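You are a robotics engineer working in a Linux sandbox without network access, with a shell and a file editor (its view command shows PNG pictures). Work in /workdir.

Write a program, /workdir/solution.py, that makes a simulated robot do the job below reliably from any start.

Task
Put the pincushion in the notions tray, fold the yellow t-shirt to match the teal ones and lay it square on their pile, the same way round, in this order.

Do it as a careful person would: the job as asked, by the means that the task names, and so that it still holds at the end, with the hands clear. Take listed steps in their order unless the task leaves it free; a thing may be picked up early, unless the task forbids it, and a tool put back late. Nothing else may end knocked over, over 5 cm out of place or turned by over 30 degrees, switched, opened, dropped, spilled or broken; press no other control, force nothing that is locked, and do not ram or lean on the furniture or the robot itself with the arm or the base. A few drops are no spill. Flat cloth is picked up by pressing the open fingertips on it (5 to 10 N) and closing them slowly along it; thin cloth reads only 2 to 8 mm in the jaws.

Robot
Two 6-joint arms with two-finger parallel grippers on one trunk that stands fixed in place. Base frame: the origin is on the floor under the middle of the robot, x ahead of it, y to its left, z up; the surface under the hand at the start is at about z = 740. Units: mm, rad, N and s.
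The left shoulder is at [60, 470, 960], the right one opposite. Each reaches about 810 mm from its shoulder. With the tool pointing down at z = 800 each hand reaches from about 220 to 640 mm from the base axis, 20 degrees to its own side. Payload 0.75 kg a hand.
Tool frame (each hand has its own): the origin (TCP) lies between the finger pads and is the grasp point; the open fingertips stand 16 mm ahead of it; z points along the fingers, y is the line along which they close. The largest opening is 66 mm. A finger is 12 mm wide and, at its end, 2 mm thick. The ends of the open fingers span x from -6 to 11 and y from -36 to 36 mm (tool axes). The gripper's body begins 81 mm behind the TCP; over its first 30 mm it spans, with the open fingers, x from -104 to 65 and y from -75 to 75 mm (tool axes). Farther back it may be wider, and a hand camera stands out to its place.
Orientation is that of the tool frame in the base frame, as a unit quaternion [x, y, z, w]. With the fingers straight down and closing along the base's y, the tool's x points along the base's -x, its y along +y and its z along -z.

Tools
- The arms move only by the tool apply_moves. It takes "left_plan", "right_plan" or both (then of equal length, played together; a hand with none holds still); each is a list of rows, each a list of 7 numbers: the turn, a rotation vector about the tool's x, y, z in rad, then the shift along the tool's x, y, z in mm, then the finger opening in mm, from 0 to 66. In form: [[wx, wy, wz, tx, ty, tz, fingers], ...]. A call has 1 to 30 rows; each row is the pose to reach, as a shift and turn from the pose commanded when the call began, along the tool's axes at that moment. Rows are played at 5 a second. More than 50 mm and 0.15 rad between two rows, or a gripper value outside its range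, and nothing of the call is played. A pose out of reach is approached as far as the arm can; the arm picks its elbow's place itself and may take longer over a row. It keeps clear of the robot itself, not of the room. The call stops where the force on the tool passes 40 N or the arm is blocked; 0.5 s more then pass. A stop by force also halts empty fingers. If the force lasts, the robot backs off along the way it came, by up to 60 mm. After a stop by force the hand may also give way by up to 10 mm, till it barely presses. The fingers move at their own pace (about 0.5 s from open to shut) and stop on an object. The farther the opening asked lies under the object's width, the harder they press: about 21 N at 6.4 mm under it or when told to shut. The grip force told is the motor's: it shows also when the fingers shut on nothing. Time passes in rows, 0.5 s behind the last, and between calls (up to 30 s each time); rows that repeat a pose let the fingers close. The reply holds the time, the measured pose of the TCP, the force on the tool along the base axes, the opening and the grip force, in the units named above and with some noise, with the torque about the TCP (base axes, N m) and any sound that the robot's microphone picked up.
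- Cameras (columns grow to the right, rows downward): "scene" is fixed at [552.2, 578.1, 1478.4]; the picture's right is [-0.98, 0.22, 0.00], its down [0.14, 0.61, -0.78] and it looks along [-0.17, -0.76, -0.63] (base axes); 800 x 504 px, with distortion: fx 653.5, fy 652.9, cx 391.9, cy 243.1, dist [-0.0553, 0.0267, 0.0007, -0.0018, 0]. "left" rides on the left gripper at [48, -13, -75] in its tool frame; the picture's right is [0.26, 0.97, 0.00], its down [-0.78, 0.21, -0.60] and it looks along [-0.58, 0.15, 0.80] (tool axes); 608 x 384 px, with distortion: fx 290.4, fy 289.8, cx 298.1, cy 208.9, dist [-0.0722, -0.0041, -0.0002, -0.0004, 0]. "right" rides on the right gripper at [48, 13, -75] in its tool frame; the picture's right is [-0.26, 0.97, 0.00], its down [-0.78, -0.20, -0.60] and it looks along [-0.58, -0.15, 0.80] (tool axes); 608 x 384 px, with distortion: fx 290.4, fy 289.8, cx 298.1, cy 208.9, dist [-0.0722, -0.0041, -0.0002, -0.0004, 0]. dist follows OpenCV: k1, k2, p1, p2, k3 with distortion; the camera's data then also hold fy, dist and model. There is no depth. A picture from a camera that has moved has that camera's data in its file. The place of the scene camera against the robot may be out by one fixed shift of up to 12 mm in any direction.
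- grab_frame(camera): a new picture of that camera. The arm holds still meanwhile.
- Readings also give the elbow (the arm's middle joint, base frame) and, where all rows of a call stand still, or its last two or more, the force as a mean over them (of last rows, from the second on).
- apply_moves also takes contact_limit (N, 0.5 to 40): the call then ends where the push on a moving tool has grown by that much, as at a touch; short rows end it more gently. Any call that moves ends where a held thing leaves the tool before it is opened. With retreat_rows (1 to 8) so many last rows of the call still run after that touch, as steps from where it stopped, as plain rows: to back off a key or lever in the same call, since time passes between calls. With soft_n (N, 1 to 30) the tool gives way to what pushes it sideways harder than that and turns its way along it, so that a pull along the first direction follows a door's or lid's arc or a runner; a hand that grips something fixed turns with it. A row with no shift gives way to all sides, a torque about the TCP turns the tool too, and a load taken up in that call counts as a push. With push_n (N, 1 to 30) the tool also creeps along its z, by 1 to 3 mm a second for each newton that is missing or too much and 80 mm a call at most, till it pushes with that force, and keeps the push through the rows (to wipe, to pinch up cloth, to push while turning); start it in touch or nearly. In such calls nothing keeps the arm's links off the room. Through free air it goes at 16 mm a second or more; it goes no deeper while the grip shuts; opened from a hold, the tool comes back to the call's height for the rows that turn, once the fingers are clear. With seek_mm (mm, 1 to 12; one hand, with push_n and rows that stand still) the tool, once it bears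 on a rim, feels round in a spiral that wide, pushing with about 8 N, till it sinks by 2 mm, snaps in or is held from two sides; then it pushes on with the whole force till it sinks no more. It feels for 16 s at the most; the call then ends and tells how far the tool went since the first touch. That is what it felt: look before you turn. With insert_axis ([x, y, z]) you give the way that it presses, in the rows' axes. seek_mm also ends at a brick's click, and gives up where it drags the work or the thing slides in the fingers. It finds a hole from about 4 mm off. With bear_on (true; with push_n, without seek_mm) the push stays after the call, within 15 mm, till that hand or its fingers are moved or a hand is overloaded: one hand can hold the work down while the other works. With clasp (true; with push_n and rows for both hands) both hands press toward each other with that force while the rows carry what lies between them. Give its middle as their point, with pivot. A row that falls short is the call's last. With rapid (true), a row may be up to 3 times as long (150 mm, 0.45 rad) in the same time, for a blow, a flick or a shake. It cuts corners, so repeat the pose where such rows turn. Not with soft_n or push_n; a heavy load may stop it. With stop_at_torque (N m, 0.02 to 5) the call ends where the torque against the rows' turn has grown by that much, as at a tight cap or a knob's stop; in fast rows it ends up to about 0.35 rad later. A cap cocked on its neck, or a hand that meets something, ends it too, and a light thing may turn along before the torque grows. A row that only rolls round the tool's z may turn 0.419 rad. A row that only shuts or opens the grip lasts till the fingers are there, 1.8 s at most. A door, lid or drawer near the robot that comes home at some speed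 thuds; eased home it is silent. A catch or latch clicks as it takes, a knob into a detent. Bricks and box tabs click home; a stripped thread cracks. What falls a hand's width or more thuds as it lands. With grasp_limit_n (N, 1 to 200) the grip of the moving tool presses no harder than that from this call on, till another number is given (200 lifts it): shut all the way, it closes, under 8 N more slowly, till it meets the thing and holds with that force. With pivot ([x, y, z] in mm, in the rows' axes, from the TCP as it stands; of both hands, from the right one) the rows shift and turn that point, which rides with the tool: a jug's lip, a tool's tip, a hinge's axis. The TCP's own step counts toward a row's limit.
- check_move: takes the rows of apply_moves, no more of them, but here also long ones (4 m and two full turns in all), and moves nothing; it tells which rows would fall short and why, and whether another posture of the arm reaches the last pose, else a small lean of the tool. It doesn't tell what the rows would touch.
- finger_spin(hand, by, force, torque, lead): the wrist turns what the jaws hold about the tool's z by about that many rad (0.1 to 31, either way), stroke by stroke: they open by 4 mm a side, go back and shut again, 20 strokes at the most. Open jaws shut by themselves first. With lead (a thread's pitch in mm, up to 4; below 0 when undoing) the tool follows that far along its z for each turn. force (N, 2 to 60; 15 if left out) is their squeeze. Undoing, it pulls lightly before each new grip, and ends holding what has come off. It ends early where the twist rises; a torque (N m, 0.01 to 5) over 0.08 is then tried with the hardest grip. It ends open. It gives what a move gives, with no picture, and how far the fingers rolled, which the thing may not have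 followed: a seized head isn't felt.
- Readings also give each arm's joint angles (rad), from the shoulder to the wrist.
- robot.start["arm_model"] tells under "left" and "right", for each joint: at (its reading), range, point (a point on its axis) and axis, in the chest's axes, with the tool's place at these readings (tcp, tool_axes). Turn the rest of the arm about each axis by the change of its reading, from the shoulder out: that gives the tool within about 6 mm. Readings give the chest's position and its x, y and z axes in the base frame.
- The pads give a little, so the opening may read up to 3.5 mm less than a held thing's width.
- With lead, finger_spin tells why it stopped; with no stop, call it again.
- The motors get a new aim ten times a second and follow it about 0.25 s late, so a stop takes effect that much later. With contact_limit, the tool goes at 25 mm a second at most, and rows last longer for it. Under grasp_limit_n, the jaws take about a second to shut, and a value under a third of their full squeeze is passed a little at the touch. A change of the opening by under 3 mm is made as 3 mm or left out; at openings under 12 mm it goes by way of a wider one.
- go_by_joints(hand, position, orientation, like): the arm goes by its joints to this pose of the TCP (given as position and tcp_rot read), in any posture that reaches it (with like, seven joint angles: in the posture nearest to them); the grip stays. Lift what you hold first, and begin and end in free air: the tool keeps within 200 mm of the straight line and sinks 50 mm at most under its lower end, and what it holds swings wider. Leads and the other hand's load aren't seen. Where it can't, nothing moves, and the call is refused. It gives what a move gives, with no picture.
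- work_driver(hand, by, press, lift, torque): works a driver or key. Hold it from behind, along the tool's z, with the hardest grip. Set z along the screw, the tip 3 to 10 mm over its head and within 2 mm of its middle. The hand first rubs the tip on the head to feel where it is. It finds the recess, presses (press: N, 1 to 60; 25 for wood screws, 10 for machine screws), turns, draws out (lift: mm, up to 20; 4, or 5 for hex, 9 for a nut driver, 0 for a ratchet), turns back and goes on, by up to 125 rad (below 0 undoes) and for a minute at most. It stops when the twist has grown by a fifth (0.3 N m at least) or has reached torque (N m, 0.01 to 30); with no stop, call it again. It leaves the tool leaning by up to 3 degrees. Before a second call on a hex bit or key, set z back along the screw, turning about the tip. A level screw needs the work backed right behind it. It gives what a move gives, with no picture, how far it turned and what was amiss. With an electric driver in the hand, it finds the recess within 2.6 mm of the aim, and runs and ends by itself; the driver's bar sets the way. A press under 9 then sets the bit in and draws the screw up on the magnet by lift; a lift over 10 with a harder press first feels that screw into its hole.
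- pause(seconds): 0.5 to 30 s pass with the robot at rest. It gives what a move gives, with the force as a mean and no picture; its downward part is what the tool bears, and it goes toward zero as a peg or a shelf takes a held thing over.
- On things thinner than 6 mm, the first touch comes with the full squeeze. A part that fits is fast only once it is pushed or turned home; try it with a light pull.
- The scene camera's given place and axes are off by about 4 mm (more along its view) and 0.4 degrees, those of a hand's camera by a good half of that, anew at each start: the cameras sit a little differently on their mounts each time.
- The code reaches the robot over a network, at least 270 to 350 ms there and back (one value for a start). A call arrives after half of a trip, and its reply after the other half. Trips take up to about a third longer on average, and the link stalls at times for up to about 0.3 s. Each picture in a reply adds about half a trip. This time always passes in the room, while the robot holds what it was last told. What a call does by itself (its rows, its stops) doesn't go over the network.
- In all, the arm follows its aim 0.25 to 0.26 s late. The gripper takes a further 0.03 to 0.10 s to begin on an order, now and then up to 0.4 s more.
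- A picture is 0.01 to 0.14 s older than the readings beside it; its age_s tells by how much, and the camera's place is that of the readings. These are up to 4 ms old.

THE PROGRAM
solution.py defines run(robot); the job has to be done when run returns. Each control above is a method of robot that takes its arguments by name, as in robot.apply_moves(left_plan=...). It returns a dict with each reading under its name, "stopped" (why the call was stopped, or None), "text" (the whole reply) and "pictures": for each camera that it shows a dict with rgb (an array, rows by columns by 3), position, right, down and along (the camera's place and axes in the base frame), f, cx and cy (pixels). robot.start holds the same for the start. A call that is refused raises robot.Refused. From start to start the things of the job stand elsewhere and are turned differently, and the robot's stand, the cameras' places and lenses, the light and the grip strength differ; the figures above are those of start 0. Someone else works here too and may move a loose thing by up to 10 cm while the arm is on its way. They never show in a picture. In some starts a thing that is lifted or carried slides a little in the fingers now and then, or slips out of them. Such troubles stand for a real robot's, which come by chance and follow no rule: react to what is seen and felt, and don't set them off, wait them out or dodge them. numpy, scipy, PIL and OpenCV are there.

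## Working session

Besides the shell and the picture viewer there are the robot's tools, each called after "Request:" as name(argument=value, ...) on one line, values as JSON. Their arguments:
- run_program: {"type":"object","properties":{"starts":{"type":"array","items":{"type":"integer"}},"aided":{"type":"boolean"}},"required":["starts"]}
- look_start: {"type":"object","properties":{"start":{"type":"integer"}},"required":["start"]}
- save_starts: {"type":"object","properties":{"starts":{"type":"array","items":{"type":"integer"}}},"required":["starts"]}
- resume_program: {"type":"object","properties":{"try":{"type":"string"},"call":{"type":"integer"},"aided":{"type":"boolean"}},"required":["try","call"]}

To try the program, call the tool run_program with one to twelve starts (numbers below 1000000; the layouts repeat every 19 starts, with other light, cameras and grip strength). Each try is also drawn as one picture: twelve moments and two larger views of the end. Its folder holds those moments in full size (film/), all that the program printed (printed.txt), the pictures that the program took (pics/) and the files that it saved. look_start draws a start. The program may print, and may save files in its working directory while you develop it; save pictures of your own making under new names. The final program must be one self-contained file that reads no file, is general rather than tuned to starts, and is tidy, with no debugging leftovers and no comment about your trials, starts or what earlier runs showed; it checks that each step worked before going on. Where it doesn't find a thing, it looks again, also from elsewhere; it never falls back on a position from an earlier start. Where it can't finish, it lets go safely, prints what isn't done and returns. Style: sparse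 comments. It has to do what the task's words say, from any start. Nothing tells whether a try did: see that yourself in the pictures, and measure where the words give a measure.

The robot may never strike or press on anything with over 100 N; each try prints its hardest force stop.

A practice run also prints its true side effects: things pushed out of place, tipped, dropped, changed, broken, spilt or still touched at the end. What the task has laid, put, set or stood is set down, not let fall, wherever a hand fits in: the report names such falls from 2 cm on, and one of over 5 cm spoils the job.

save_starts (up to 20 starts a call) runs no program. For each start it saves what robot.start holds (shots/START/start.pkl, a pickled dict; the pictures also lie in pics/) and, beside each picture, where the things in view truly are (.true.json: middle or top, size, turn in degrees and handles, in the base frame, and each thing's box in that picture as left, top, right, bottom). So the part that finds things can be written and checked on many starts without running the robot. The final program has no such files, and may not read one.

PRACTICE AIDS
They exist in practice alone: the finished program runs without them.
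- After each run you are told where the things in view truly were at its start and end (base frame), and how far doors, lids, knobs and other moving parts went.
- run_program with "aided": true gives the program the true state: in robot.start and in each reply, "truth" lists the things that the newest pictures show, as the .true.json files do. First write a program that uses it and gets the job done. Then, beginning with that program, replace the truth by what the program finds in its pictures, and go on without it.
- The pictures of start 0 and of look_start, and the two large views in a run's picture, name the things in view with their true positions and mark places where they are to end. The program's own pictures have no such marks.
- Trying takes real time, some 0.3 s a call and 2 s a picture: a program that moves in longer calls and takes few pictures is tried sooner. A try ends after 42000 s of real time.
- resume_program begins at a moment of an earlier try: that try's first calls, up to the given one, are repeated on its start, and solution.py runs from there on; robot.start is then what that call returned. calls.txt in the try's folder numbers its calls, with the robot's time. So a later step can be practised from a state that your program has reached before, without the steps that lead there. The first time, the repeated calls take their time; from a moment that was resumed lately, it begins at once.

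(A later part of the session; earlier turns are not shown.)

```bash
cd /workdir && ls -la . src dev && cat src/a_geom.py src/b_view.py src/c_rig.py
```

```text
.:
total 84
drwxr-xr-x  9 agent agent  4096 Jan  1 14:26 .
drwxr-xr-x 22 root  root   4096 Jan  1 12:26 ..
drwxr-xr-x  2 agent agent  4096 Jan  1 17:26 dev
drwxr-xr-x  2 agent agent  4096 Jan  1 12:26 pics
drwxr-xr-x 29 agent agent  4096 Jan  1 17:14 runs
drwxr-xr-x 41 agent agent  4096 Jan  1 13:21 shots
-rw-r--r--  1 agent agent 46059 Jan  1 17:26 solution.py
drwxr-xr-x  2 agent agent  4096 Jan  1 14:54 src
drwxr-xr-x  3 agent agent  4096 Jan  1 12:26 start0
drwxr-xr-x  3 agent agent  4096 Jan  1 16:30 tmp

dev:
total 144
drwxr-xr-x 2 agent agent 4096 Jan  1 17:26 .
drwxr-xr-x 9 agent agent 4096 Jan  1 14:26 ..
-rwxr-xr-x 1 agent agent  156 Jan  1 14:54 build.sh
-rw-r--r-- 1 agent agent 2204 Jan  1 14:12 calib1.py
-rw-r--r-- 1 agent agent 5717 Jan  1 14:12 calib2.py
-rw-r--r-- 1 agent agent 1454 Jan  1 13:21 cam.py
-rw-r--r-- 1 agent agent  979 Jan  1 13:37 crop.py
-rw-r--r-- 1 agent agent 3232 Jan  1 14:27 design.py
-rw-r--r-- 1 agent agent 1736 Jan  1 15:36 design2.py
-rw-r--r-- 1 agent agent  931 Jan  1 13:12 e1.py
-rw-r--r-- 1 agent agent 2050 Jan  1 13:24 e2.py
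-rw-r--r-- 1 agent agent 2568 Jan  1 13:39 e3.py
-rw-r--r-- 1 agent agent 4828 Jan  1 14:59 fake.py
-rw-r--r-- 1 agent agent 5650 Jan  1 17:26 hooks.py
-rw-r--r-- 1 agent agent 1141 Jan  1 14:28 layouts.py
-rw-r--r-- 1 agent agent 7692 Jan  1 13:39 lib0.py
-rw-r--r-- 1 agent agent 1108 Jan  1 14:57 loadv.py
-rw-r--r-- 1 agent agent  585 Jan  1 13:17 mont.py
-rw-r--r-- 1 agent agent  959 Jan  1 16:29 res.py
-rw-r--r-- 1 agent agent 1389 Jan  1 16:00 servo.py
-rw-r--r-- 1 agent agent 1655 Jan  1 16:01 servo2.py
-rw-r--r-- 1 agent agent 1015 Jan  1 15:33 sheet.py
-rw-r--r-- 1 agent agent  568 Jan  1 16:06 state.py
-rw-r--r-- 1 agent agent  863 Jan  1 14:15 t1.py
-rw-r--r-- 1 agent agent 1416 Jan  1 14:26 tcal.py
-rw-r--r-- 1 agent agent 1207 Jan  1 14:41 tcol.py
-rw-r--r-- 1 agent agent 1303 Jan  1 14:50 tmap.py
-rw-r--r-- 1 agent agent 7081 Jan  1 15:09 x1.py
-rw-r--r-- 1 agent agent 1739 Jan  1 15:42 x2.py
-rw-r--r-- 1 agent agent 3451 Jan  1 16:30 x3.py
-rw-r--r-- 1 agent agent 3842 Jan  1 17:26 x4.py

src:
total 52
drwxr-xr-x 2 agent agent 4096 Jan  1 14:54 .
drwxr-xr-x 9 agent agent 4096 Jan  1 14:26 ..
-rw-r--r-- 1 agent agent 4794 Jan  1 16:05 a_geom.py
-rw-r--r-- 1 agent agent 7926 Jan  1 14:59 b_view.py
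-rw-r--r-- 1 agent agent 7147 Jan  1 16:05 c_rig.py
-rw-r--r-- 1 agent agent 5992 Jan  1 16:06 d_map.py
-rw-r--r-- 1 agent agent 9620 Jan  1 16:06 f_job.py
"""Pincushion into the tray, then spread, fold and stack the yellow t-shirt."""
import cv2
import numpy as np
from scipy import ndimage
from scipy.spatial.transform import Rotation

HANDS = ("left", "right")
SIGN = {"left": 1.0, "right": -1.0}
SHOULDER = {hand: np.array([60.0, 470.0 * SIGN[hand], 960.0]) for hand in HANDS}
UPPER_ARM, FOREARM, WRIST = 305.85, 300.0, 199.75
FINGERTIP = 16.0
GRIPPER_CORNERS = np.array([(x, y, -81 - FINGERTIP) for x, y in ((65, 25), (65, -25), (15, 75), (15, -75),
                                                                 (-104, 45), (-104, -45))])
OPEN = 66.0
TABLE = 740.0
UP = np.array([0.0, 0.0, 1.0])


class Failed(Exception):
    pass


# ---------------------------------------------------------------- geometry

def norm(v):
    return np.linalg.norm(v, axis=-1)


def unit(v):
    return v / np.maximum(norm(v), 1e-9)[..., None]


def dot(a, b):
    return (a * b).sum(axis=-1)


def turn(rotvec):
    return Rotation.from_rotvec(rotvec).as_matrix()


def rotvec(R):
    return Rotation.from_matrix(R).as_rotvec()


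def heading(v):
    return float(np.degrees(np.arctan2(v[1], v[0])))


def toward(degrees):
    return np.array([np.cos(np.radians(degrees)), np.sin(np.radians(degrees))])


def wrap(degrees, period=360.0):
    return (degrees + period / 2) % period - period / 2


def left_of(v):
    return np.array([-v[1], v[0]])


def at(xy, height=0.0):
    return np.array([xy[0], xy[1], TABLE + height])


def tool(yaw, lean=(0.0, 0.0)):
    """Fingers down with the camera facing yaw, then their tips swung along the vector lean (degrees)."""
    lean = np.radians(lean)
    swing = np.stack([lean[..., 1], -lean[..., 0], 0 * lean[..., 0]], axis=-1)
    return turn(swing) @ turn(np.radians(yaw) * UP) @ np.diag([-1.0, 1.0, -1.0])


def outward(hand, point):
    return unit(np.asarray(point)[:2] - SHOULDER[hand][:2])


def joint_lines(hand, p, R):
    """Directions of the six joint axes at a tool pose, and a point on each."""
    wrist = p - WRIST * R[..., 2]
    shoulder = SHOULDER[hand] + 0 * wrist
    span = norm(wrist - shoulder)[..., None]
    ahead = unit(wrist - shoulder)
    side = unit(np.cross(UP, ahead))
    cos_bend = np.clip((span ** 2 + UPPER_ARM ** 2 - FOREARM ** 2) / (2 * span * UPPER_ARM), -1, 1)
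    elbow = shoulder + UPPER_ARM * (cos_bend * ahead + np.sqrt(1 - cos_bend ** 2) * np.cross(ahead, side))
    forearm = unit(wrist - elbow)
    axes = [UP + 0 * side, side, side, forearm, unit(np.cross(forearm, R[..., 2])), R[..., 2]]
    return np.array(axes), np.array([shoulder, shoulder, elbow, wrist, wrist, wrist])


def joint_shift(lines, offsets):
    """The rigid motion (Q, t) of the tool when the joints turn by the offsets."""
    Q, t = np.eye(3), np.zeros(3)
    for step, point in zip(turn(lines[0] * offsets[:, None]), lines[1]):
        Q, t = Q @ step, t + Q @ (point - step @ point)
    return Q, t


def joint_steps(hand, start, end):
    """The joints' turns in degrees between two nearby tool poses."""
    axes, points = joint_lines(hand, *end)
    jacobian = np.vstack([np.cross(axes, end[0] - points).T, axes.T])
    return np.degrees(np.linalg.lstsq(jacobian, np.r_[end[0] - start[0], rotvec(end[1] @ start[1].T)], rcond=None)[0])


def joint_lag(hand, p, R, sense):
    """How far weight and friction leave the joints off their command, when they last moved in that sense."""
    axes, points = joint_lines(hand, p, R)
    load = dot(np.cross(UP, points[3] + 50 * R[:, 2] - points), axes) / 300
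    sag = np.array([0, -0.27, 0.28, 0, 0, 0]) + np.array([0, 0.9, 0.27, 3.6, 1.9, 0]) * load
    friction = np.array([0.25, 0.47 * abs(load[1]), 0.58, 0.17, 0.2, 0.37])
    return np.radians(sag - friction * sense)


def gripper_corners(tip, R):
    return tip + np.swapaxes(R @ GRIPPER_CORNERS.T, -1, -2)


def reachable(hand, tip, R):
    """Whether the fingertips get there well inside the joint limits, clear of table and base plate."""
    axes, points = joint_lines(hand, tip - FINGERTIP * R[..., 2], R)
    span = norm(points[3] - points[0])
    pitch = np.arccos(np.clip(dot(axes[3], axes[5]), -1, 1))
    corners = gripper_corners(tip, R)
    clear = (corners[..., 2] > TABLE + 4) & ((corners[..., 0] > 188) | (corners[..., 2] > 888))
    return ((span > 170) & (span < 590) & (pitch > 0.25) & (pitch < 2.08) & clear.all(axis=-1)
            & (dot(axes[4], axes[1]) > 0.1) & (dot(axes[4], R[..., 1]) > -0.9))


def least_lean(hand, tip, yaw, lean, direction):
    """The lean, changed as little as possible along direction so that the arm reaches; else None."""
    extra = np.array(sorted(range(-30, 95), key=abs), float)
    leans = lean + extra[:, None] * direction
    good = reachable(hand, tip, tool(yaw, leans))
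    return leans[np.argmax(good)] if good.any() else None


# ---------------------------------------------------------------- pictures

# Where the open fingers stand in a hand camera's picture, with a margin.
FINGERS = {
    "left": [[(0, 132), (130, 114), (219, 110), (220, 156), (104, 384), (0, 384)],
             [(386, 158), (402, 156), (608, 256), (608, 384), (410, 384), (381, 196)]],
    "right": [[(608, 122), (470, 106), (382, 103), (381, 150), (503, 384), (608, 384)],
              [(215, 152), (199, 150), (0, 256), (0, 384), (190, 384), (220, 190)]],
}


class View:
    """A hand camera's picture, white-balanced on the table top."""

    def __init__(self, hand, picture, p, R):
        self.hand, self.R = hand, R
        self.lines = joint_lines(hand, p, R)
        self.read_place = np.array(picture["position"], float)
        self.read_axes = np.array([picture[k] for k in ("right", "down", "along")], float).T
        self.place, self.axes = self.read_place, self.read_axes
        self.K = np.array([[picture["f"], 0, picture["cx"]],
                           [0, picture.get("fy", picture["f"]), picture["cy"]], [0, 0, 1]])
        self.dist = np.array(picture.get("dist", np.zeros(5)), float)
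        rgb = np.asarray(picture["rgb"], np.float32)
        fingers = np.zeros(rgb.shape[:2], np.uint8)
        for outline in FINGERS[hand]:
            cv2.fillPoly(fingers, [np.array(outline)], 1)
        self.clear = fingers == 0
        pixels = cv2.blur(rgb, (5, 5))[self.clear][::7]
        least = pixels.min(axis=1)
        white = pixels[least >= 0.85 * np.percentile(least, 97)]
        self.rgb = rgb / np.maximum(np.median(white, axis=0), 1)

    def correct(self, error):
        """Place the camera by an arm's errors: six joint offsets, the mount's turn and shift."""
        Q, t = joint_shift(self.lines, error[:6])
        self.axes = Q @ turn(self.R @ error[6:9]) @ self.read_axes
        self.place = Q @ (self.read_place + self.R @ error[9:12]) + t
        return self

    def project(self, points):
        q = (np.asarray(points, float) - self.place) @ self.axes
        x, y = (q[..., i] / np.maximum(q[..., 2], 1e-6) for i in (0, 1))
        k1, k2, p1, p2, _ = self.dist
        r2 = np.minimum(x * x + y * y, 2.5)
        gain = 1 + k1 * r2 + k2 * r2 * r2
        u = x * gain + 2 * p1 * x * y + p2 * (r2 + 2 * x * x)
        v = y * gain + 2 * p2 * x * y + p1 * (r2 + 2 * y * y)
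        uv = np.stack([u, v], axis=-1) * np.diag(self.K)[:2] + self.K[:2, 2]
        return np.where(r2[..., None] < 2.5, uv, -100.0)

    def rays(self, pixels):
        pixels = np.array(pixels, float).reshape(-1, 1, 2)
        xy = cv2.undistortPointsIter(pixels, self.K, self.dist, None, None, (3, 30, 1e-8))[:, 0]
        return np.column_stack([xy, np.ones(len(xy))])

    def ground(self, rays, height=0.0):
        rays = rays @ self.axes.T
        reach = (self.place[2] - TABLE - height) / np.maximum(-rays[..., 2:], 1e-3)
        return self.place[:2] + rays[..., :2] * reach

    def table_borders(self):
        """Straight borders of the white top, as pairs of rays with the top on their left."""
        rgb = cv2.undistort(self.rgb, self.K, self.dist)
        clear = cv2.undistort(self.clear.astype(np.float32), self.K, self.dist) > 0.99
        soft = cv2.blur(rgb, (3, 3))
        white = (soft.min(axis=2) > 0.78 * soft.max(axis=2)) & (soft.min(axis=2) > 0.35) & clear
        blue = np.clip(200 * rgb[..., 2], 0, 255).astype(np.uint8)
        found = cv2.createLineSegmentDetector().detect(blue)[0]
        borders = []
        for a, b in ([] if found is None else found.reshape(-1, 2, 2).astype(float)):
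            if norm(b - a) < 35:
                continue
            along, normal = np.linspace(a, b, 12), left_of(unit(b - a))

            def beside(image, offset):
                return ndimage.map_coordinates(image, (along + offset * normal).T[::-1], order=0).mean()

            if beside(blue, 3) > beside(blue, -3):
                a, b, normal = b, a, -normal
            if min(beside(white, -4), beside(white, -10)) > 0.7 and beside(clear, 3) > 0.7:
                borders.append((np.array([a, b]) - self.K[:2, 2]) / np.diag(self.K)[:2])
        return np.concatenate([np.reshape(borders, (-1, 2, 2)), np.ones((len(borders), 2, 1))], axis=2)


# ---------------------------------------------------------------- calibration

ERROR_SPREAD = np.r_[np.radians([2, 0.7, 0.7, 4, 3, 3]), np.radians([0.25] * 3), [1.5] * 3]
SIDE_AXIS = np.array([0, 0, 1, 1])
SIDE_SIGN = np.array([-1.0, 1.0, -1.0, 1.0])


def calibrate(views):
    """Fit both arms' errors so that all views show the same rectangular table top.

    Returns the errors, the top's sides (near, far, right, left) and the pixels of border that agree."""
    borders = [view.table_borders() for view in views]
    lengths = [norm(b[:, 1] - b[:, 0]) * view.K[0, 0] for view, b in zip(views, borders)]

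    def place(x):
        errors = dict(zip(HANDS, x[:24].reshape(2, 12) * ERROR_SPREAD))
        for view in views:
            view.correct(errors[view.hand])
        return errors

    def classify():
        kinds, offsets = [], []
        for view, b in zip(views, borders):
            ends = view.ground(b)
            run = ends[:, 1] - ends[:, 0]
            bearing = np.degrees(np.arctan2(-run[:, 0], run[:, 1]))
            off = np.abs(wrap(bearing[:, None] - np.array([180, 0, -90, 90])))
            kind = off.argmin(axis=1)
            offsets.append(ends.mean(axis=1)[np.arange(len(b)), SIDE_AXIS[kind]])
            kinds.append(np.where(off.min(axis=1) < 16, kind, -1))
        return kinds, offsets

    def misses(x, kinds, directions_only):
        place(x)
        out = []
        for view, b, kind in zip(views, borders, kinds):
            rays = b @ view.axes.T / norm(b)[..., None]
            axis, row = SIDE_AXIS[kind], np.arange(len(b))
            if directions_only:
                miss = np.cross(rays[:, 0], rays[:, 1])[row, 1 - axis][:, None] * [0.5, -0.5]
            else:
                normal = np.zeros((len(b), 3))
                normal[row, axis] = view.place[2] - TABLE
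                normal[:, 2] = x[24 + kind] - view.place[axis]
                miss = np.einsum("nkj,nj->nk", rays, normal / norm(normal)[:, None])
            out.append(np.where(kind[:, None] >= 0, miss * view.K[0, 0], 100.0))
        return np.concatenate(out)

    def refine(x, kinds, directions_only, tolerance):
        for _ in range(3):
            miss = misses(x, kinds, directions_only)
            trust = 1 / (1 + (miss ** 2).mean(axis=1) / tolerance ** 2)
            weight = trust * np.sqrt(np.concatenate(lengths) / 100) / max(tolerance, 0.6)

            def cost(y):
                return np.r_[(misses(y, kinds, directions_only) * weight[:, None]).ravel(), y[:24]]

            now = cost(x)
            J = np.array([cost(x + step) - now for step in 1e-3 * np.eye(28)]).T / 1e-3
            x = x - np.linalg.solve(J.T @ J + 1e-6 * np.eye(28), J.T @ now)
        return x

    x = np.zeros(28)
    place(x)
    for tolerance in (6, 3, 1.5):
        x = refine(x, classify()[0], True, tolerance)
    kinds, offsets = classify()
    kind, offset, length = map(np.concatenate, (kinds, offsets, lengths))
    for side in range(4):
        out, weight = SIDE_SIGN[side] * offset[kind == side], length[kind == side]
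        if not len(out):
            return None
        support = (np.abs(out[:, None] - out) < 30) @ weight
        outermost = out[support > 0.3 * support.max()].max()
        x[24 + side] = SIDE_SIGN[side] * out[np.argmax(support * (out > outermost - 80))]
    for tolerance in (12, 6, 3, 1.5, 0.8):
        x = refine(x, classify()[0], False, tolerance)
    good = np.abs(misses(x, classify()[0], False)).max(axis=1) < 1.5
    owner = np.concatenate([[view.hand] * len(b) for view, b in zip(views, borders)])
    return place(x), x[24:], min(length[good & (owner == hand)].sum() for hand in HANDS)


# ---------------------------------------------------------------- arms

def way(tip=None, yaw=None, lean=None, opening=None, step=45.0):
    """A waypoint of the fingertips, with the mm a row toward it.

    What is left out stays, but a new place is taken upright."""
    if lean is None and tip is not None:
        lean = (0.0, 0.0)
    parts = zip((tip, yaw, lean, opening, step), (3, 1, 2, 1, 1))
    return np.concatenate([np.full(n, np.nan if part is None else part, float) for part, n in parts])


def blend(a, b, n):
    return [{hand: a[hand] + (b[hand] - a[hand]) * k / n for hand in a} for k in range(1, n + 1)]


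class Rig:
    """Moves the fingertips in true coordinates. An aim is tip (3), yaw, lean (2) and opening."""

    def __init__(self, robot):
        self.robot, self.last = robot, robot.start
        self.error = {hand: np.zeros(12) for hand in HANDS}
        self.shelf = np.array([400.0, 300.0])
        self.sent, self.aim, self.sense, self.unsure = {}, {}, {}, set()
        for hand in HANDS:
            self.adopt(hand, self.opening(hand))

    def reading(self, hand):
        return (np.array(self.last[hand + "_position"], float),
                Rotation.from_quat(self.last[hand + "_tcp_rot"]).as_matrix())

    def shifted(self, hand, p, R, offsets):
        Q, t = joint_shift(joint_lines(hand, p, R), offsets)
        return Q @ p + t, Q @ R

    def pose(self, hand):
        p, R = self.shifted(hand, *self.reading(hand), self.error[hand][:6])
        return p + FINGERTIP * R[:, 2], R

    def tip(self, hand):
        return self.pose(hand)[0]

    def opening(self, hand):
        return self.last[hand + "_opening"]

    def adopt(self, hand, opening):
        """Take the measured pose as the commanded one, which it is only roughly."""
        self.sent[hand], self.sense[hand] = self.reading(hand), np.zeros(6)
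        self.unsure.add(hand)
        tip, R = self.pose(hand)
        lean = np.degrees(np.arccos(np.clip(-R[2, 2], -1, 1))) * unit(R[:2, 2])
        upright = tool(0.0, lean) @ np.diag([-1.0, 1.0, -1.0])
        yaw, near = heading(-upright.T @ R[:, 0]), heading(outward(hand, tip))
        self.aim[hand] = way(tip, near + wrap(yaw - near), lean, min(opening, OPEN))[:7]

    def command(self, hand, aim):
        R = tool(aim[3], aim[4:6])
        return self.shifted(hand, aim[:3] - FINGERTIP * R[:, 2], R, -self.error[hand][:6])

    def into_shelf(self, aim):
        """How far the hand would stand in the shelves at the table's left side."""
        R = tool(aim[3], aim[4:6])
        wrist = aim[:3] - (WRIST + FINGERTIP) * R[:, 2]
        points = np.vstack([gripper_corners(aim[:3], R), aim[:3] + 20, wrist + 45])[:, :2] - self.shelf
        return np.minimum(points[:, 1], 2 * points[:, 0] + 40).max()

    def within_reach(self, hand, aim):
        """The aim, leaned as far as needed and, at the very limit, drawn a little toward the shoulder."""
        out = outward(hand, aim)
        for short in range(0, 90, 5):
            tip = aim[:3] - short * np.append(out, 0)
            tip[0] += short * 2 * (aim[0] < 300)
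            lean = least_lean(hand, tip, aim[3], aim[4:6], out)
            if lean is not None:
                found = np.r_[tip, aim[3], lean, aim[6]]
                found[1] -= max(self.into_shelf(found), 0)
                return found
        raise Failed(f"the {hand} hand can't reach {aim[:3].round()}")

    def rows_between(self, a, b, step):
        need = 1.0
        for hand in a:
            (p, R), (q, S) = self.command(hand, a[hand]), self.command(hand, b[hand])
            need = max(need, norm(q - p) / step, norm(rotvec(R.T @ S)) / 0.12)
        return int(np.ceil(need - 1e-6))

    def plan(self, ways):
        rows = [{hand: self.aim[hand] for hand in ways}]
        for k in range(max(map(len, ways.values()))):
            start = rows[-1]
            wanted = {hand: w[k] if k < len(w) else way() for hand, w in ways.items()}
            goal = {hand: self.within_reach(hand, np.where(np.isnan(w[:7]), start[hand], w[:7]))
                    for hand, w in wanted.items()}
            for row in blend(start, goal, self.rows_between(start, goal, min(w[7] for w in wanted.values()))):
                row = {hand: self.within_reach(hand, aim) for hand, aim in row.items()}
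                rows += blend(rows[-1], row, self.rows_between(rows[-1], row, 48))
        return rows[1:]

    def lead(self, hand, aim):
        """The command that makes the soft joints come to rest at the aim."""
        pose = self.command(hand, aim)
        steps = joint_steps(hand, self.command(hand, self.aim[hand]), pose)
        self.aim[hand], self.sense[hand] = aim, np.clip(self.sense[hand] + steps / 0.2, -1, 1)
        return self.shifted(hand, *pose, -joint_lag(hand, *pose, self.sense[hand]))

    def move(self, ways, **options):
        """Take each hand through its waypoints, both in step. Returns why it stopped, or None."""
        rows = self.plan(ways)
        while rows:
            origin, before = dict(self.sent), {hand: self.aim[hand][6] for hand in ways}
            played = [{hand: np.r_[np.zeros(6), before[hand]] for hand in ways}]
            while rows and len(played) < 29:
                row = {}
                for hand, aim in rows.pop(0).items():
                    (p, R), (q, S) = origin[hand], self.lead(hand, aim)
                    row[hand] = np.r_[rotvec(R.T @ S), R.T @ (q - p), np.clip(aim[6], 0, OPEN)]
                    self.sent[hand] = q, S
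                jumps = np.array([row[hand] - played[-1][hand] for hand in ways])
                parts = max(norm(jumps[:, :3]).max() / 0.145, norm(jumps[:, 3:6]).max() / 49.5)
                played += blend(played[-1], row, int(parts) + 1)
                if max(norm(row[hand][:3]) for hand in ways) > 2.6:
                    break
            plans = {hand + "_plan": [row[hand].tolist() for row in played[1:]] for hand in ways}
            self.last = self.robot.apply_moves(**plans, **options)
            stop = self.last["stopped"] or next((key for key in self.last if "approached" in key), None)
            if stop:
                for hand in ways:
                    kept = all(row[hand][6] == before[hand] for row in played)
                    self.adopt(hand, before[hand] if kept else self.opening(hand))
                return stop
        return None

    def settle(self, hand):
        """After a stop, go to the aim by the joints: that tells exactly what pose is commanded."""
        if hand in self.unsure:
            p, R = self.lead(hand, self.within_reach(hand, self.aim[hand]))
            self.last = self.robot.go_by_joints(hand=hand, position=p.tolist(),
                                                orientation=Rotation.from_matrix(R).as_quat().tolist(),
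                                                like=list(self.last[hand + "_joint angles"]))
            self.sent[hand] = p, R
            self.unsure.discard(hand)

    def view(self, hand):
        picture = self.robot.grab_frame(camera=hand)["pictures"][hand]
        return View(hand, picture, *self.reading(hand)).correct(self.error[hand])
```

```bash
cd /workdir && cat src/d_map.py src/f_job.py
```

```text
# ---------------------------------------------------------------- maps of the table

CELL = 2.0
ORIGIN = np.array([100.0, -820.0])
GRID = ORIGIN + CELL * np.stack(np.meshgrid(np.arange(440), np.arange(640)), axis=-1)


def is_yellow(r, g, b):
    return (b < 0.66 * g) & (g > 0.55 * r) & (g < 1.05 * r) & (r > 0.15)


def is_red(r, g, b):
    return (g < 0.58 * r) & (b > 0.6 * g) & (r > 0.15)


def is_teal(r, g, b):
    return (g > 1.22 * r) & (b > 1.22 * r) & (g > 0.12)


def is_wood(r, g, b):
    return (b > 0.56 * g) & (b < 0.83 * g) & (g > 0.66 * r) & (g < 0.95 * r) & (r > 0.3)


def top_down(view, height, grid=GRID):
    """The view as a map at that height over the table, and where it shows anything."""
    points = np.concatenate([grid, np.full(grid.shape[:2] + (1,), TABLE + height)], axis=-1)
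    u, v = np.moveaxis(view.project(points).astype(np.float32), -1, 0)
    seen = cv2.remap(view.clear.astype(np.float32), u, v, cv2.INTER_LINEAR) > 0.99
    return cv2.remap(view.rgb, u, v, cv2.INTER_LINEAR), seen


def footprint(views, colour, height):
    """Where every view that sees a place shows the colour, and where any view sees."""
    agreed, known = np.ones(GRID.shape[:2], bool), np.zeros(GRID.shape[:2], bool)
    for view in views:
        rgb, seen = top_down(view, height)
        match = colour(*np.moveaxis(cv2.GaussianBlur(rgb, (0, 0), 0.6), -1, 0))
        seen &= match | ~grow(rgb.max(axis=2) < 0.28, 4)
        agreed &= match | ~seen
        known |= seen
    return agreed & known, known


def grow(mask, mm):
    size = 2 * int(round(abs(mm) / CELL)) + 1
    operation = cv2.dilate if mm > 0 else cv2.erode
    return operation(mask.astype(np.uint8), cv2.getStructuringElement(cv2.MORPH_ELLIPSE, (size, size))) > 0


def blobs(mask):
    """The mask's separate parts without their holes, largest first."""
    labels, count = ndimage.label(ndimage.binary_fill_holes(mask))
    sizes = np.bincount(labels.ravel())[1:]
    return [labels == k + 1 for k in np.argsort(-sizes)[:min(count, 6)]]


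def area(mask):
    return mask.sum() * CELL ** 2


def depth_in(mask):
    return cv2.distanceTransform(mask.astype(np.uint8), cv2.DIST_L2, 5) * CELL


def lookup(image, points):
    index = (np.asarray(points, float) - ORIGIN) / CELL
    flat = ndimage.map_coordinates(image.astype(np.float32), index.reshape(-1, 2).T[::-1], order=1)
    return flat.reshape(index.shape[:-1])


def outline(mask):
    contours, _ = cv2.findContours(mask.astype(np.uint8), cv2.RETR_EXTERNAL, cv2.CHAIN_APPROX_NONE)
    return ORIGIN + CELL * max(contours, key=cv2.contourArea)[:, 0]


def filled(polygon):
    mask = np.zeros(GRID.shape[:2], np.uint8)
    return cv2.fillPoly(mask, [np.round((polygon - ORIGIN) / CELL).astype(np.int32)], 1) > 0


def in_full_view(mask, known):
    rim = grow(mask, 10) & ~grow(mask, 6)
    return known[rim].mean() > 0.9


class Box:
    """A rectangle on the table; its axis runs along its length."""

    def __init__(self, centre, axis, length, width):
        self.centre, self.axis, self.length, self.width = np.array(centre, float), axis, length, width

    @classmethod
    def around(cls, mask, near=None):
        centre, (a, b), angle = cv2.minAreaRect(GRID[mask].astype(np.float32))
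        axis = toward(angle)
        if (b > a) if near is None else (abs(axis @ near) < 0.707):
            axis, a, b = left_of(axis), b, a
        return cls(centre, axis if near is None or axis @ near > 0 else -axis, a, b)

    def point(self, along, across=0.0):
        return self.centre + along * self.axis + across * left_of(self.axis)

    def local(self, points):
        return (points - self.centre) @ np.array([self.axis, left_of(self.axis)]).T

    def mask(self, margin=0.0):
        return (np.abs(self.local(GRID)) < np.array([self.length, self.width]) / 2 + margin).all(axis=-1)


CUSHION_SIZE, CUSHION_HEIGHT = 53.0, 33.0
TRAY_FLOOR, TRAY_RIM = 5.0, 22.0
PILE_HEIGHT = 22.0


def find_cushion(views, top, floor=0.0):
    red, known = footprint(views, is_red, floor + CUSHION_HEIGHT / 2)
    for part in blobs(grow(grow(red & top, 4), -4)):
        hull = filled(cv2.convexHull(GRID[part].astype(np.float32))[:, 0])
        box = Box.around(hull)
        if 0.65 * CUSHION_SIZE < box.width and box.length < 1.45 * CUSHION_SIZE and area(part) > 0.7 * area(hull):
            return GRID[hull].mean(axis=0), in_full_view(hull, known)
    return None, False


def find_tray(views, top):
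    wood, known = footprint(views, is_wood, TRAY_RIM - 4)
    for part in blobs(grow(grow(grow(grow(wood & top, -2), 2), 6), -6)):
        box = Box.around(part)
        if 120 < box.length < 210 and 70 < box.width < 145:
            return box, in_full_view(box.mask(), known)
    return None, False


def free_spot(views, tray):
    """The place in the tray farthest from its rim and from what lies in it."""
    wood, known = footprint(views, is_wood, TRAY_RIM - 4)
    room = depth_in(tray.mask(-4) & (grow(grow(wood, 6), -6) | ~known))
    return GRID[room > room.max() - 3].mean(axis=0)


def find_pile(views, top):
    """The top teal shirt, with the box's axis pointing to its collar."""
    teal, known = footprint(views, is_teal, PILE_HEIGHT - 4)
    parts = blobs(grow(grow(teal & top, -4), 4))
    if not parts or area(parts[0]) < 15000:
        return None, False
    seams = np.zeros(teal.shape, np.float32)
    for view in views:
        rgb, seen = top_down(view, PILE_HEIGHT)
        shade = np.log(rgb[..., 1] + 0.05)
        inside = grow(seen & is_teal(*np.moveaxis(rgb, -1, 0)), -6)
        ridge = cv2.GaussianBlur(shade, (0, 0), 3.0) - cv2.GaussianBlur(shade, (0, 0), 0.9)
        seams = np.maximum(seams, np.where(inside, ridge, 0))
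    box = Box.around(parts[0])
    ends = [box.axis, -box.axis, left_of(box.axis), -left_of(box.axis)]
    collar = max(ends, key=lambda end: (seams[Box(box.centre + 58 * end, end, 50, 80).mask()] ** 2).mean())
    return Box.around(parts[0], near=collar), in_full_view(parts[0], known)


# ---------------------------------------------------------------- the job

# Fingertip place, yaw and lean toward that yaw, for pictures of the table's borders.
SURVEY = {
    "left": [((290, 190, 1065), 0, -20), ((440, 150, 985), 10, 20), ((360, 170, 1095), -70, 5),
             ((330, 60, 950), -115, -15), ((290, -10, 965), -40, 0)],
    "right": [((320, -400, 1095), 30, -15), ((460, -330, 1135), -30, 15), ((300, -410, 985), -40, -20),
              ((330, -400, 1015), 80, -25), ((310, -120, 1055), 110, -20), ((410, -60, 965), 70, 25)],
}
OVERLOOK = {"left": way((329, 178, 1137), -3, (-18, -11), OPEN), "right": way((345, -142, 1150), -19, (-19, 21), OPEN)}
ASIDE = {hand: way((260, 260 * SIGN[hand], 1100), -30 * SIGN[hand], None, OPEN) for hand in HANDS}
PRESS = 10.0
CLEAR = 135.0


def other(hand):
    return HANDS[hand == "left"]


class Job:
    def __init__(self, robot):
        self.rig = Rig(robot)
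        self.pile = self.tray = None

    def survey(self):
        rig = self.rig
        rig.move({hand: [ASIDE[hand]] for hand in HANDS})
        for hand in HANDS:
            rig.settle(hand)
        views = []
        for hand in HANDS:
            for tip, yaw, lean in SURVEY[hand]:
                rig.move({hand: [way(tip, yaw, lean * toward(yaw))]})
                views.append(rig.view(hand))
            rig.move({hand: [ASIDE[hand]]})
        views += self.overlook()
        fit = calibrate(views)
        if fit is None or fit[2] < 500:
            raise Failed("the table's borders were not found")
        self.set_table(*fit[:2])
        self.cushion = find_cushion(views, self.top)[0]
        self.tray = find_tray(views, self.top)[0]
        self.pile = find_pile(views, self.top)[0]
        return views

    def set_table(self, errors, sides):
        near, far, right, left = self.sides = sides
        self.rig.error, self.rig.shelf = errors, np.array([near + 270, left])
        self.top = ((GRID > [near + 3, right + 8]) & (GRID < [far - 8, left - 2])).all(axis=-1)

    def rise(self, hand, height):
        aim = self.rig.aim[hand]
        return way((*aim[:2], max(aim[2], TABLE + height)), lean=aim[4:6])

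    def overlook(self):
        self.rig.move({hand: [self.rise(hand, 70), OVERLOOK[hand]] for hand in HANDS})
        for hand in HANDS:
            self.rig.settle(hand)
        return [self.rig.view(hand) for hand in HANDS]

    def look_at(self, hand, xy, height, yaw=None):
        """A picture with the place in the clear part of the view, just ahead of the fingers."""
        yaw = heading(outward(hand, xy)) if yaw is None else yaw
        lean = -12 * toward(yaw)
        for back in np.arange(0.0, 200.0, 10.0):
            tip = at(xy - (0.3 * height + back) * toward(yaw), height)
            tip[0] = max(tip[0], 230.0)
            found = least_lean(hand, tip, yaw, lean, outward(hand, tip))
            if found is not None and norm(found - lean) < 12 + back / 5:
                break
        self.rig.move({hand: [self.rise(hand, CLEAR), way(tip, yaw, lean, OPEN)]})
        return self.rig.view(hand)

    def miss(self, hand):
        """How far the fingertips have stopped from their aim, sideways."""
        return np.clip(self.rig.tip(hand) - self.rig.aim[hand][:3], -9, 9) * [1, 1, 0]

    # ------------------------------------------------------------ pincushion

    def cushion_lean(self, hand, xy):
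        out = outward(hand, xy)
        return least_lean(hand, at(xy, 4), heading(out), np.zeros(2), out)

    def take_cushion(self, hand):
        rig = self.rig
        for _ in range(4):
            xy, lean = self.cushion, self.cushion_lean(hand, self.cushion)
            if lean is None:
                return False
            yaw = heading(outward(hand, xy))
            along = tool(yaw, lean)[:, 2]
            grip = at(xy, CUSHION_HEIGHT / 2) + 11 * along
            over = grip - 75 * along
            rig.move({hand: [self.rise(hand, CLEAR), way(at(over, CLEAR), yaw, lean, OPEN), way(over, yaw, lean)]})
            self.cushion = find_cushion([rig.view(hand)], self.top)[0]
            if self.cushion is None:
                return False
            if norm(self.cushion - xy) < 12:
                break
        grip[:2] += self.cushion - xy
        rig.move({hand: [way(grip - 40 * along, yaw, lean, step=20), way(grip, yaw, lean, step=8), way(opening=30)]})
        self.grip_height = rig.tip(hand)[2] - TABLE
        if rig.opening(hand) > 38:
            return True
        rig.move({hand: [way(opening=OPEN), self.rise(hand, CLEAR)]})
        return False

    def set_cushion(self, hand, xy, floor):
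        rig = self.rig
        out = outward(hand, xy)
        goal = at(xy, floor + self.grip_height - 1)
        lean = least_lean(hand, goal, heading(out), min(norm(rig.aim[hand][4:6]), 20) * out, out)
        goal += 11 * tool(heading(out), lean)[:, 2] * [1, 1, 0]
        if rig.move({hand: [self.rise(hand, CLEAR), way(at(goal, CLEAR), heading(out), lean), way(goal + 35 * UP, lean=lean)]}):
            return
        off = np.clip(rig.tip(hand) - rig.aim[hand][:3], -8, 8)
        rig.move({hand: [way(goal - off, lean=lean, step=7)]})
        rig.move({hand: [way(opening=64), way(goal - off + 40 * UP, lean=lean, step=20)]})

    def relay_spot(self, views):
        taken = footprint(views, is_yellow, 10)[0] | self.pile.mask() | self.tray.mask()
        free = grow(self.top, -35) & ~grow(taken & self.top, 62) & (GRID[..., 0] > 285)
        strain = np.maximum(norm(GRID - SHOULDER["right"][:2]), norm(GRID - SHOULDER["left"][:2]) - 20)
        return GRID[free][np.argmin(strain[free])]

    def put_cushion_away(self):
        rig = self.rig
        for _ in range(7):
            views = self.overlook()
            self.cushion = find_cushion(views, self.top)[0]
            if self.cushion is None or norm(self.cushion - self.tray.centre) < 150:
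                views = [self.look_at("right", self.tray.centre, 230)]
                self.tray = find_tray(views, self.top)[0] or self.tray
                self.cushion = find_cushion(views, self.top, TRAY_FLOOR)[0]
                if self.cushion is None:
                    continue
                if lookup(self.tray.mask(-22), self.cushion) > 0.5:
                    return
            lean = self.cushion_lean("right", self.cushion)
            hand = "right" if lean is not None and norm(lean) <= 32 else "left"
            rig.move({other(hand): [ASIDE[other(hand)]]})
            if hand == "left":
                spot, floor = self.relay_spot(views), 0.0
            else:
                seen = [self.look_at("right", self.tray.centre, 230)]
                self.tray = find_tray(seen, self.top)[0] or self.tray
                spot, floor = free_spot(seen, self.tray), TRAY_FLOOR
            if self.take_cushion(hand):
                self.set_cushion(hand, spot, floor)
        raise Failed("the pincushion is not in the tray")

    # ------------------------------------------------------------ cloth

    def see_shirt(self):
        self.views = self.overlook()
        yellow, self.known = footprint(self.views, is_yellow, 5)
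        parts = blobs(grow(grow(yellow & self.top & ~self.tray.mask(5), -2), 2))
        if not parts or area(parts[0]) < 8000:
            raise Failed("the yellow t-shirt was not found")
        self.shirt = parts[0]
        return self.shirt

    def grip(self, hand, xy, yaw, opening=30.0, tilt=0.0, floor=0.0):
        """A pose with both fingertips on the cloth, turned from yaw only as far as reach demands."""
        tip = at(xy, floor + opening / 2 * abs(np.sin(np.radians(tilt))))
        away = heading(outward(hand, xy))
        for share in np.linspace(0, 1, 9):
            facing = yaw + share * wrap(away - yaw)
            lean = least_lean(hand, tip, facing, tilt * left_of(toward(facing)), toward(facing))
            if lean is not None and abs(lean @ toward(facing)) < 24 + 24 * share:
                return way(tip, facing, lean, opening)
        raise Failed(f"the {hand} hand can't reach the cloth at {np.round(xy)}")

    def pinch(self, grips, clear=60.0):
        """Press the open fingertips down and shut them along the cloth."""
        rig = self.rig

        def pose(hand, height, step, gap=1.0):
            grip = grips[hand]
            shift = np.append(0.5 * min(height, 0) * outward(hand, grip), height)
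            return way(grip[:3] + shift, grip[3], grip[4:6], gap * grip[6], step)

        rig.move({hand: [self.rise(hand, clear), pose(hand, clear, 45), pose(hand, 22, 20)] for hand in grips})
        rig.move({hand: [pose(hand, -PRESS, 5)] + [pose(hand, 0.4 * k - PRESS, 5, gap)
                                                   for k, gap in enumerate((1, 0.8, 0.6, 0.4, 0, 0, 0))]
                  for hand in grips})
        return all(0.8 < rig.opening(hand) < 20 for hand in grips)

    def release(self, hands, opening=30.0):
        aims = self.rig.aim
        self.rig.move({hand: [way(aims[hand][:3] + lift * UP, lean=aims[hand][4:6], opening=opening, step=20)
                              for lift in (1, 2, 4, 50)] for hand in hands})

    def inset(self, point, depth):
        near = self.shirt & (norm(GRID - point) < 40)
        return point + depth * unit(GRID[near].mean(axis=0) - point)

    def free_width(self, x_from, x_to):
        """The right and left bounds of the free table between two distances from the robot."""
        taken = (self.pile.mask(6) | self.tray.mask()) & (GRID[..., 0] > x_from) & (GRID[..., 0] < x_to)
        return (GRID[taken][:, 1].max() if taken.any() else self.sides[2]), self.sides[3]
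```

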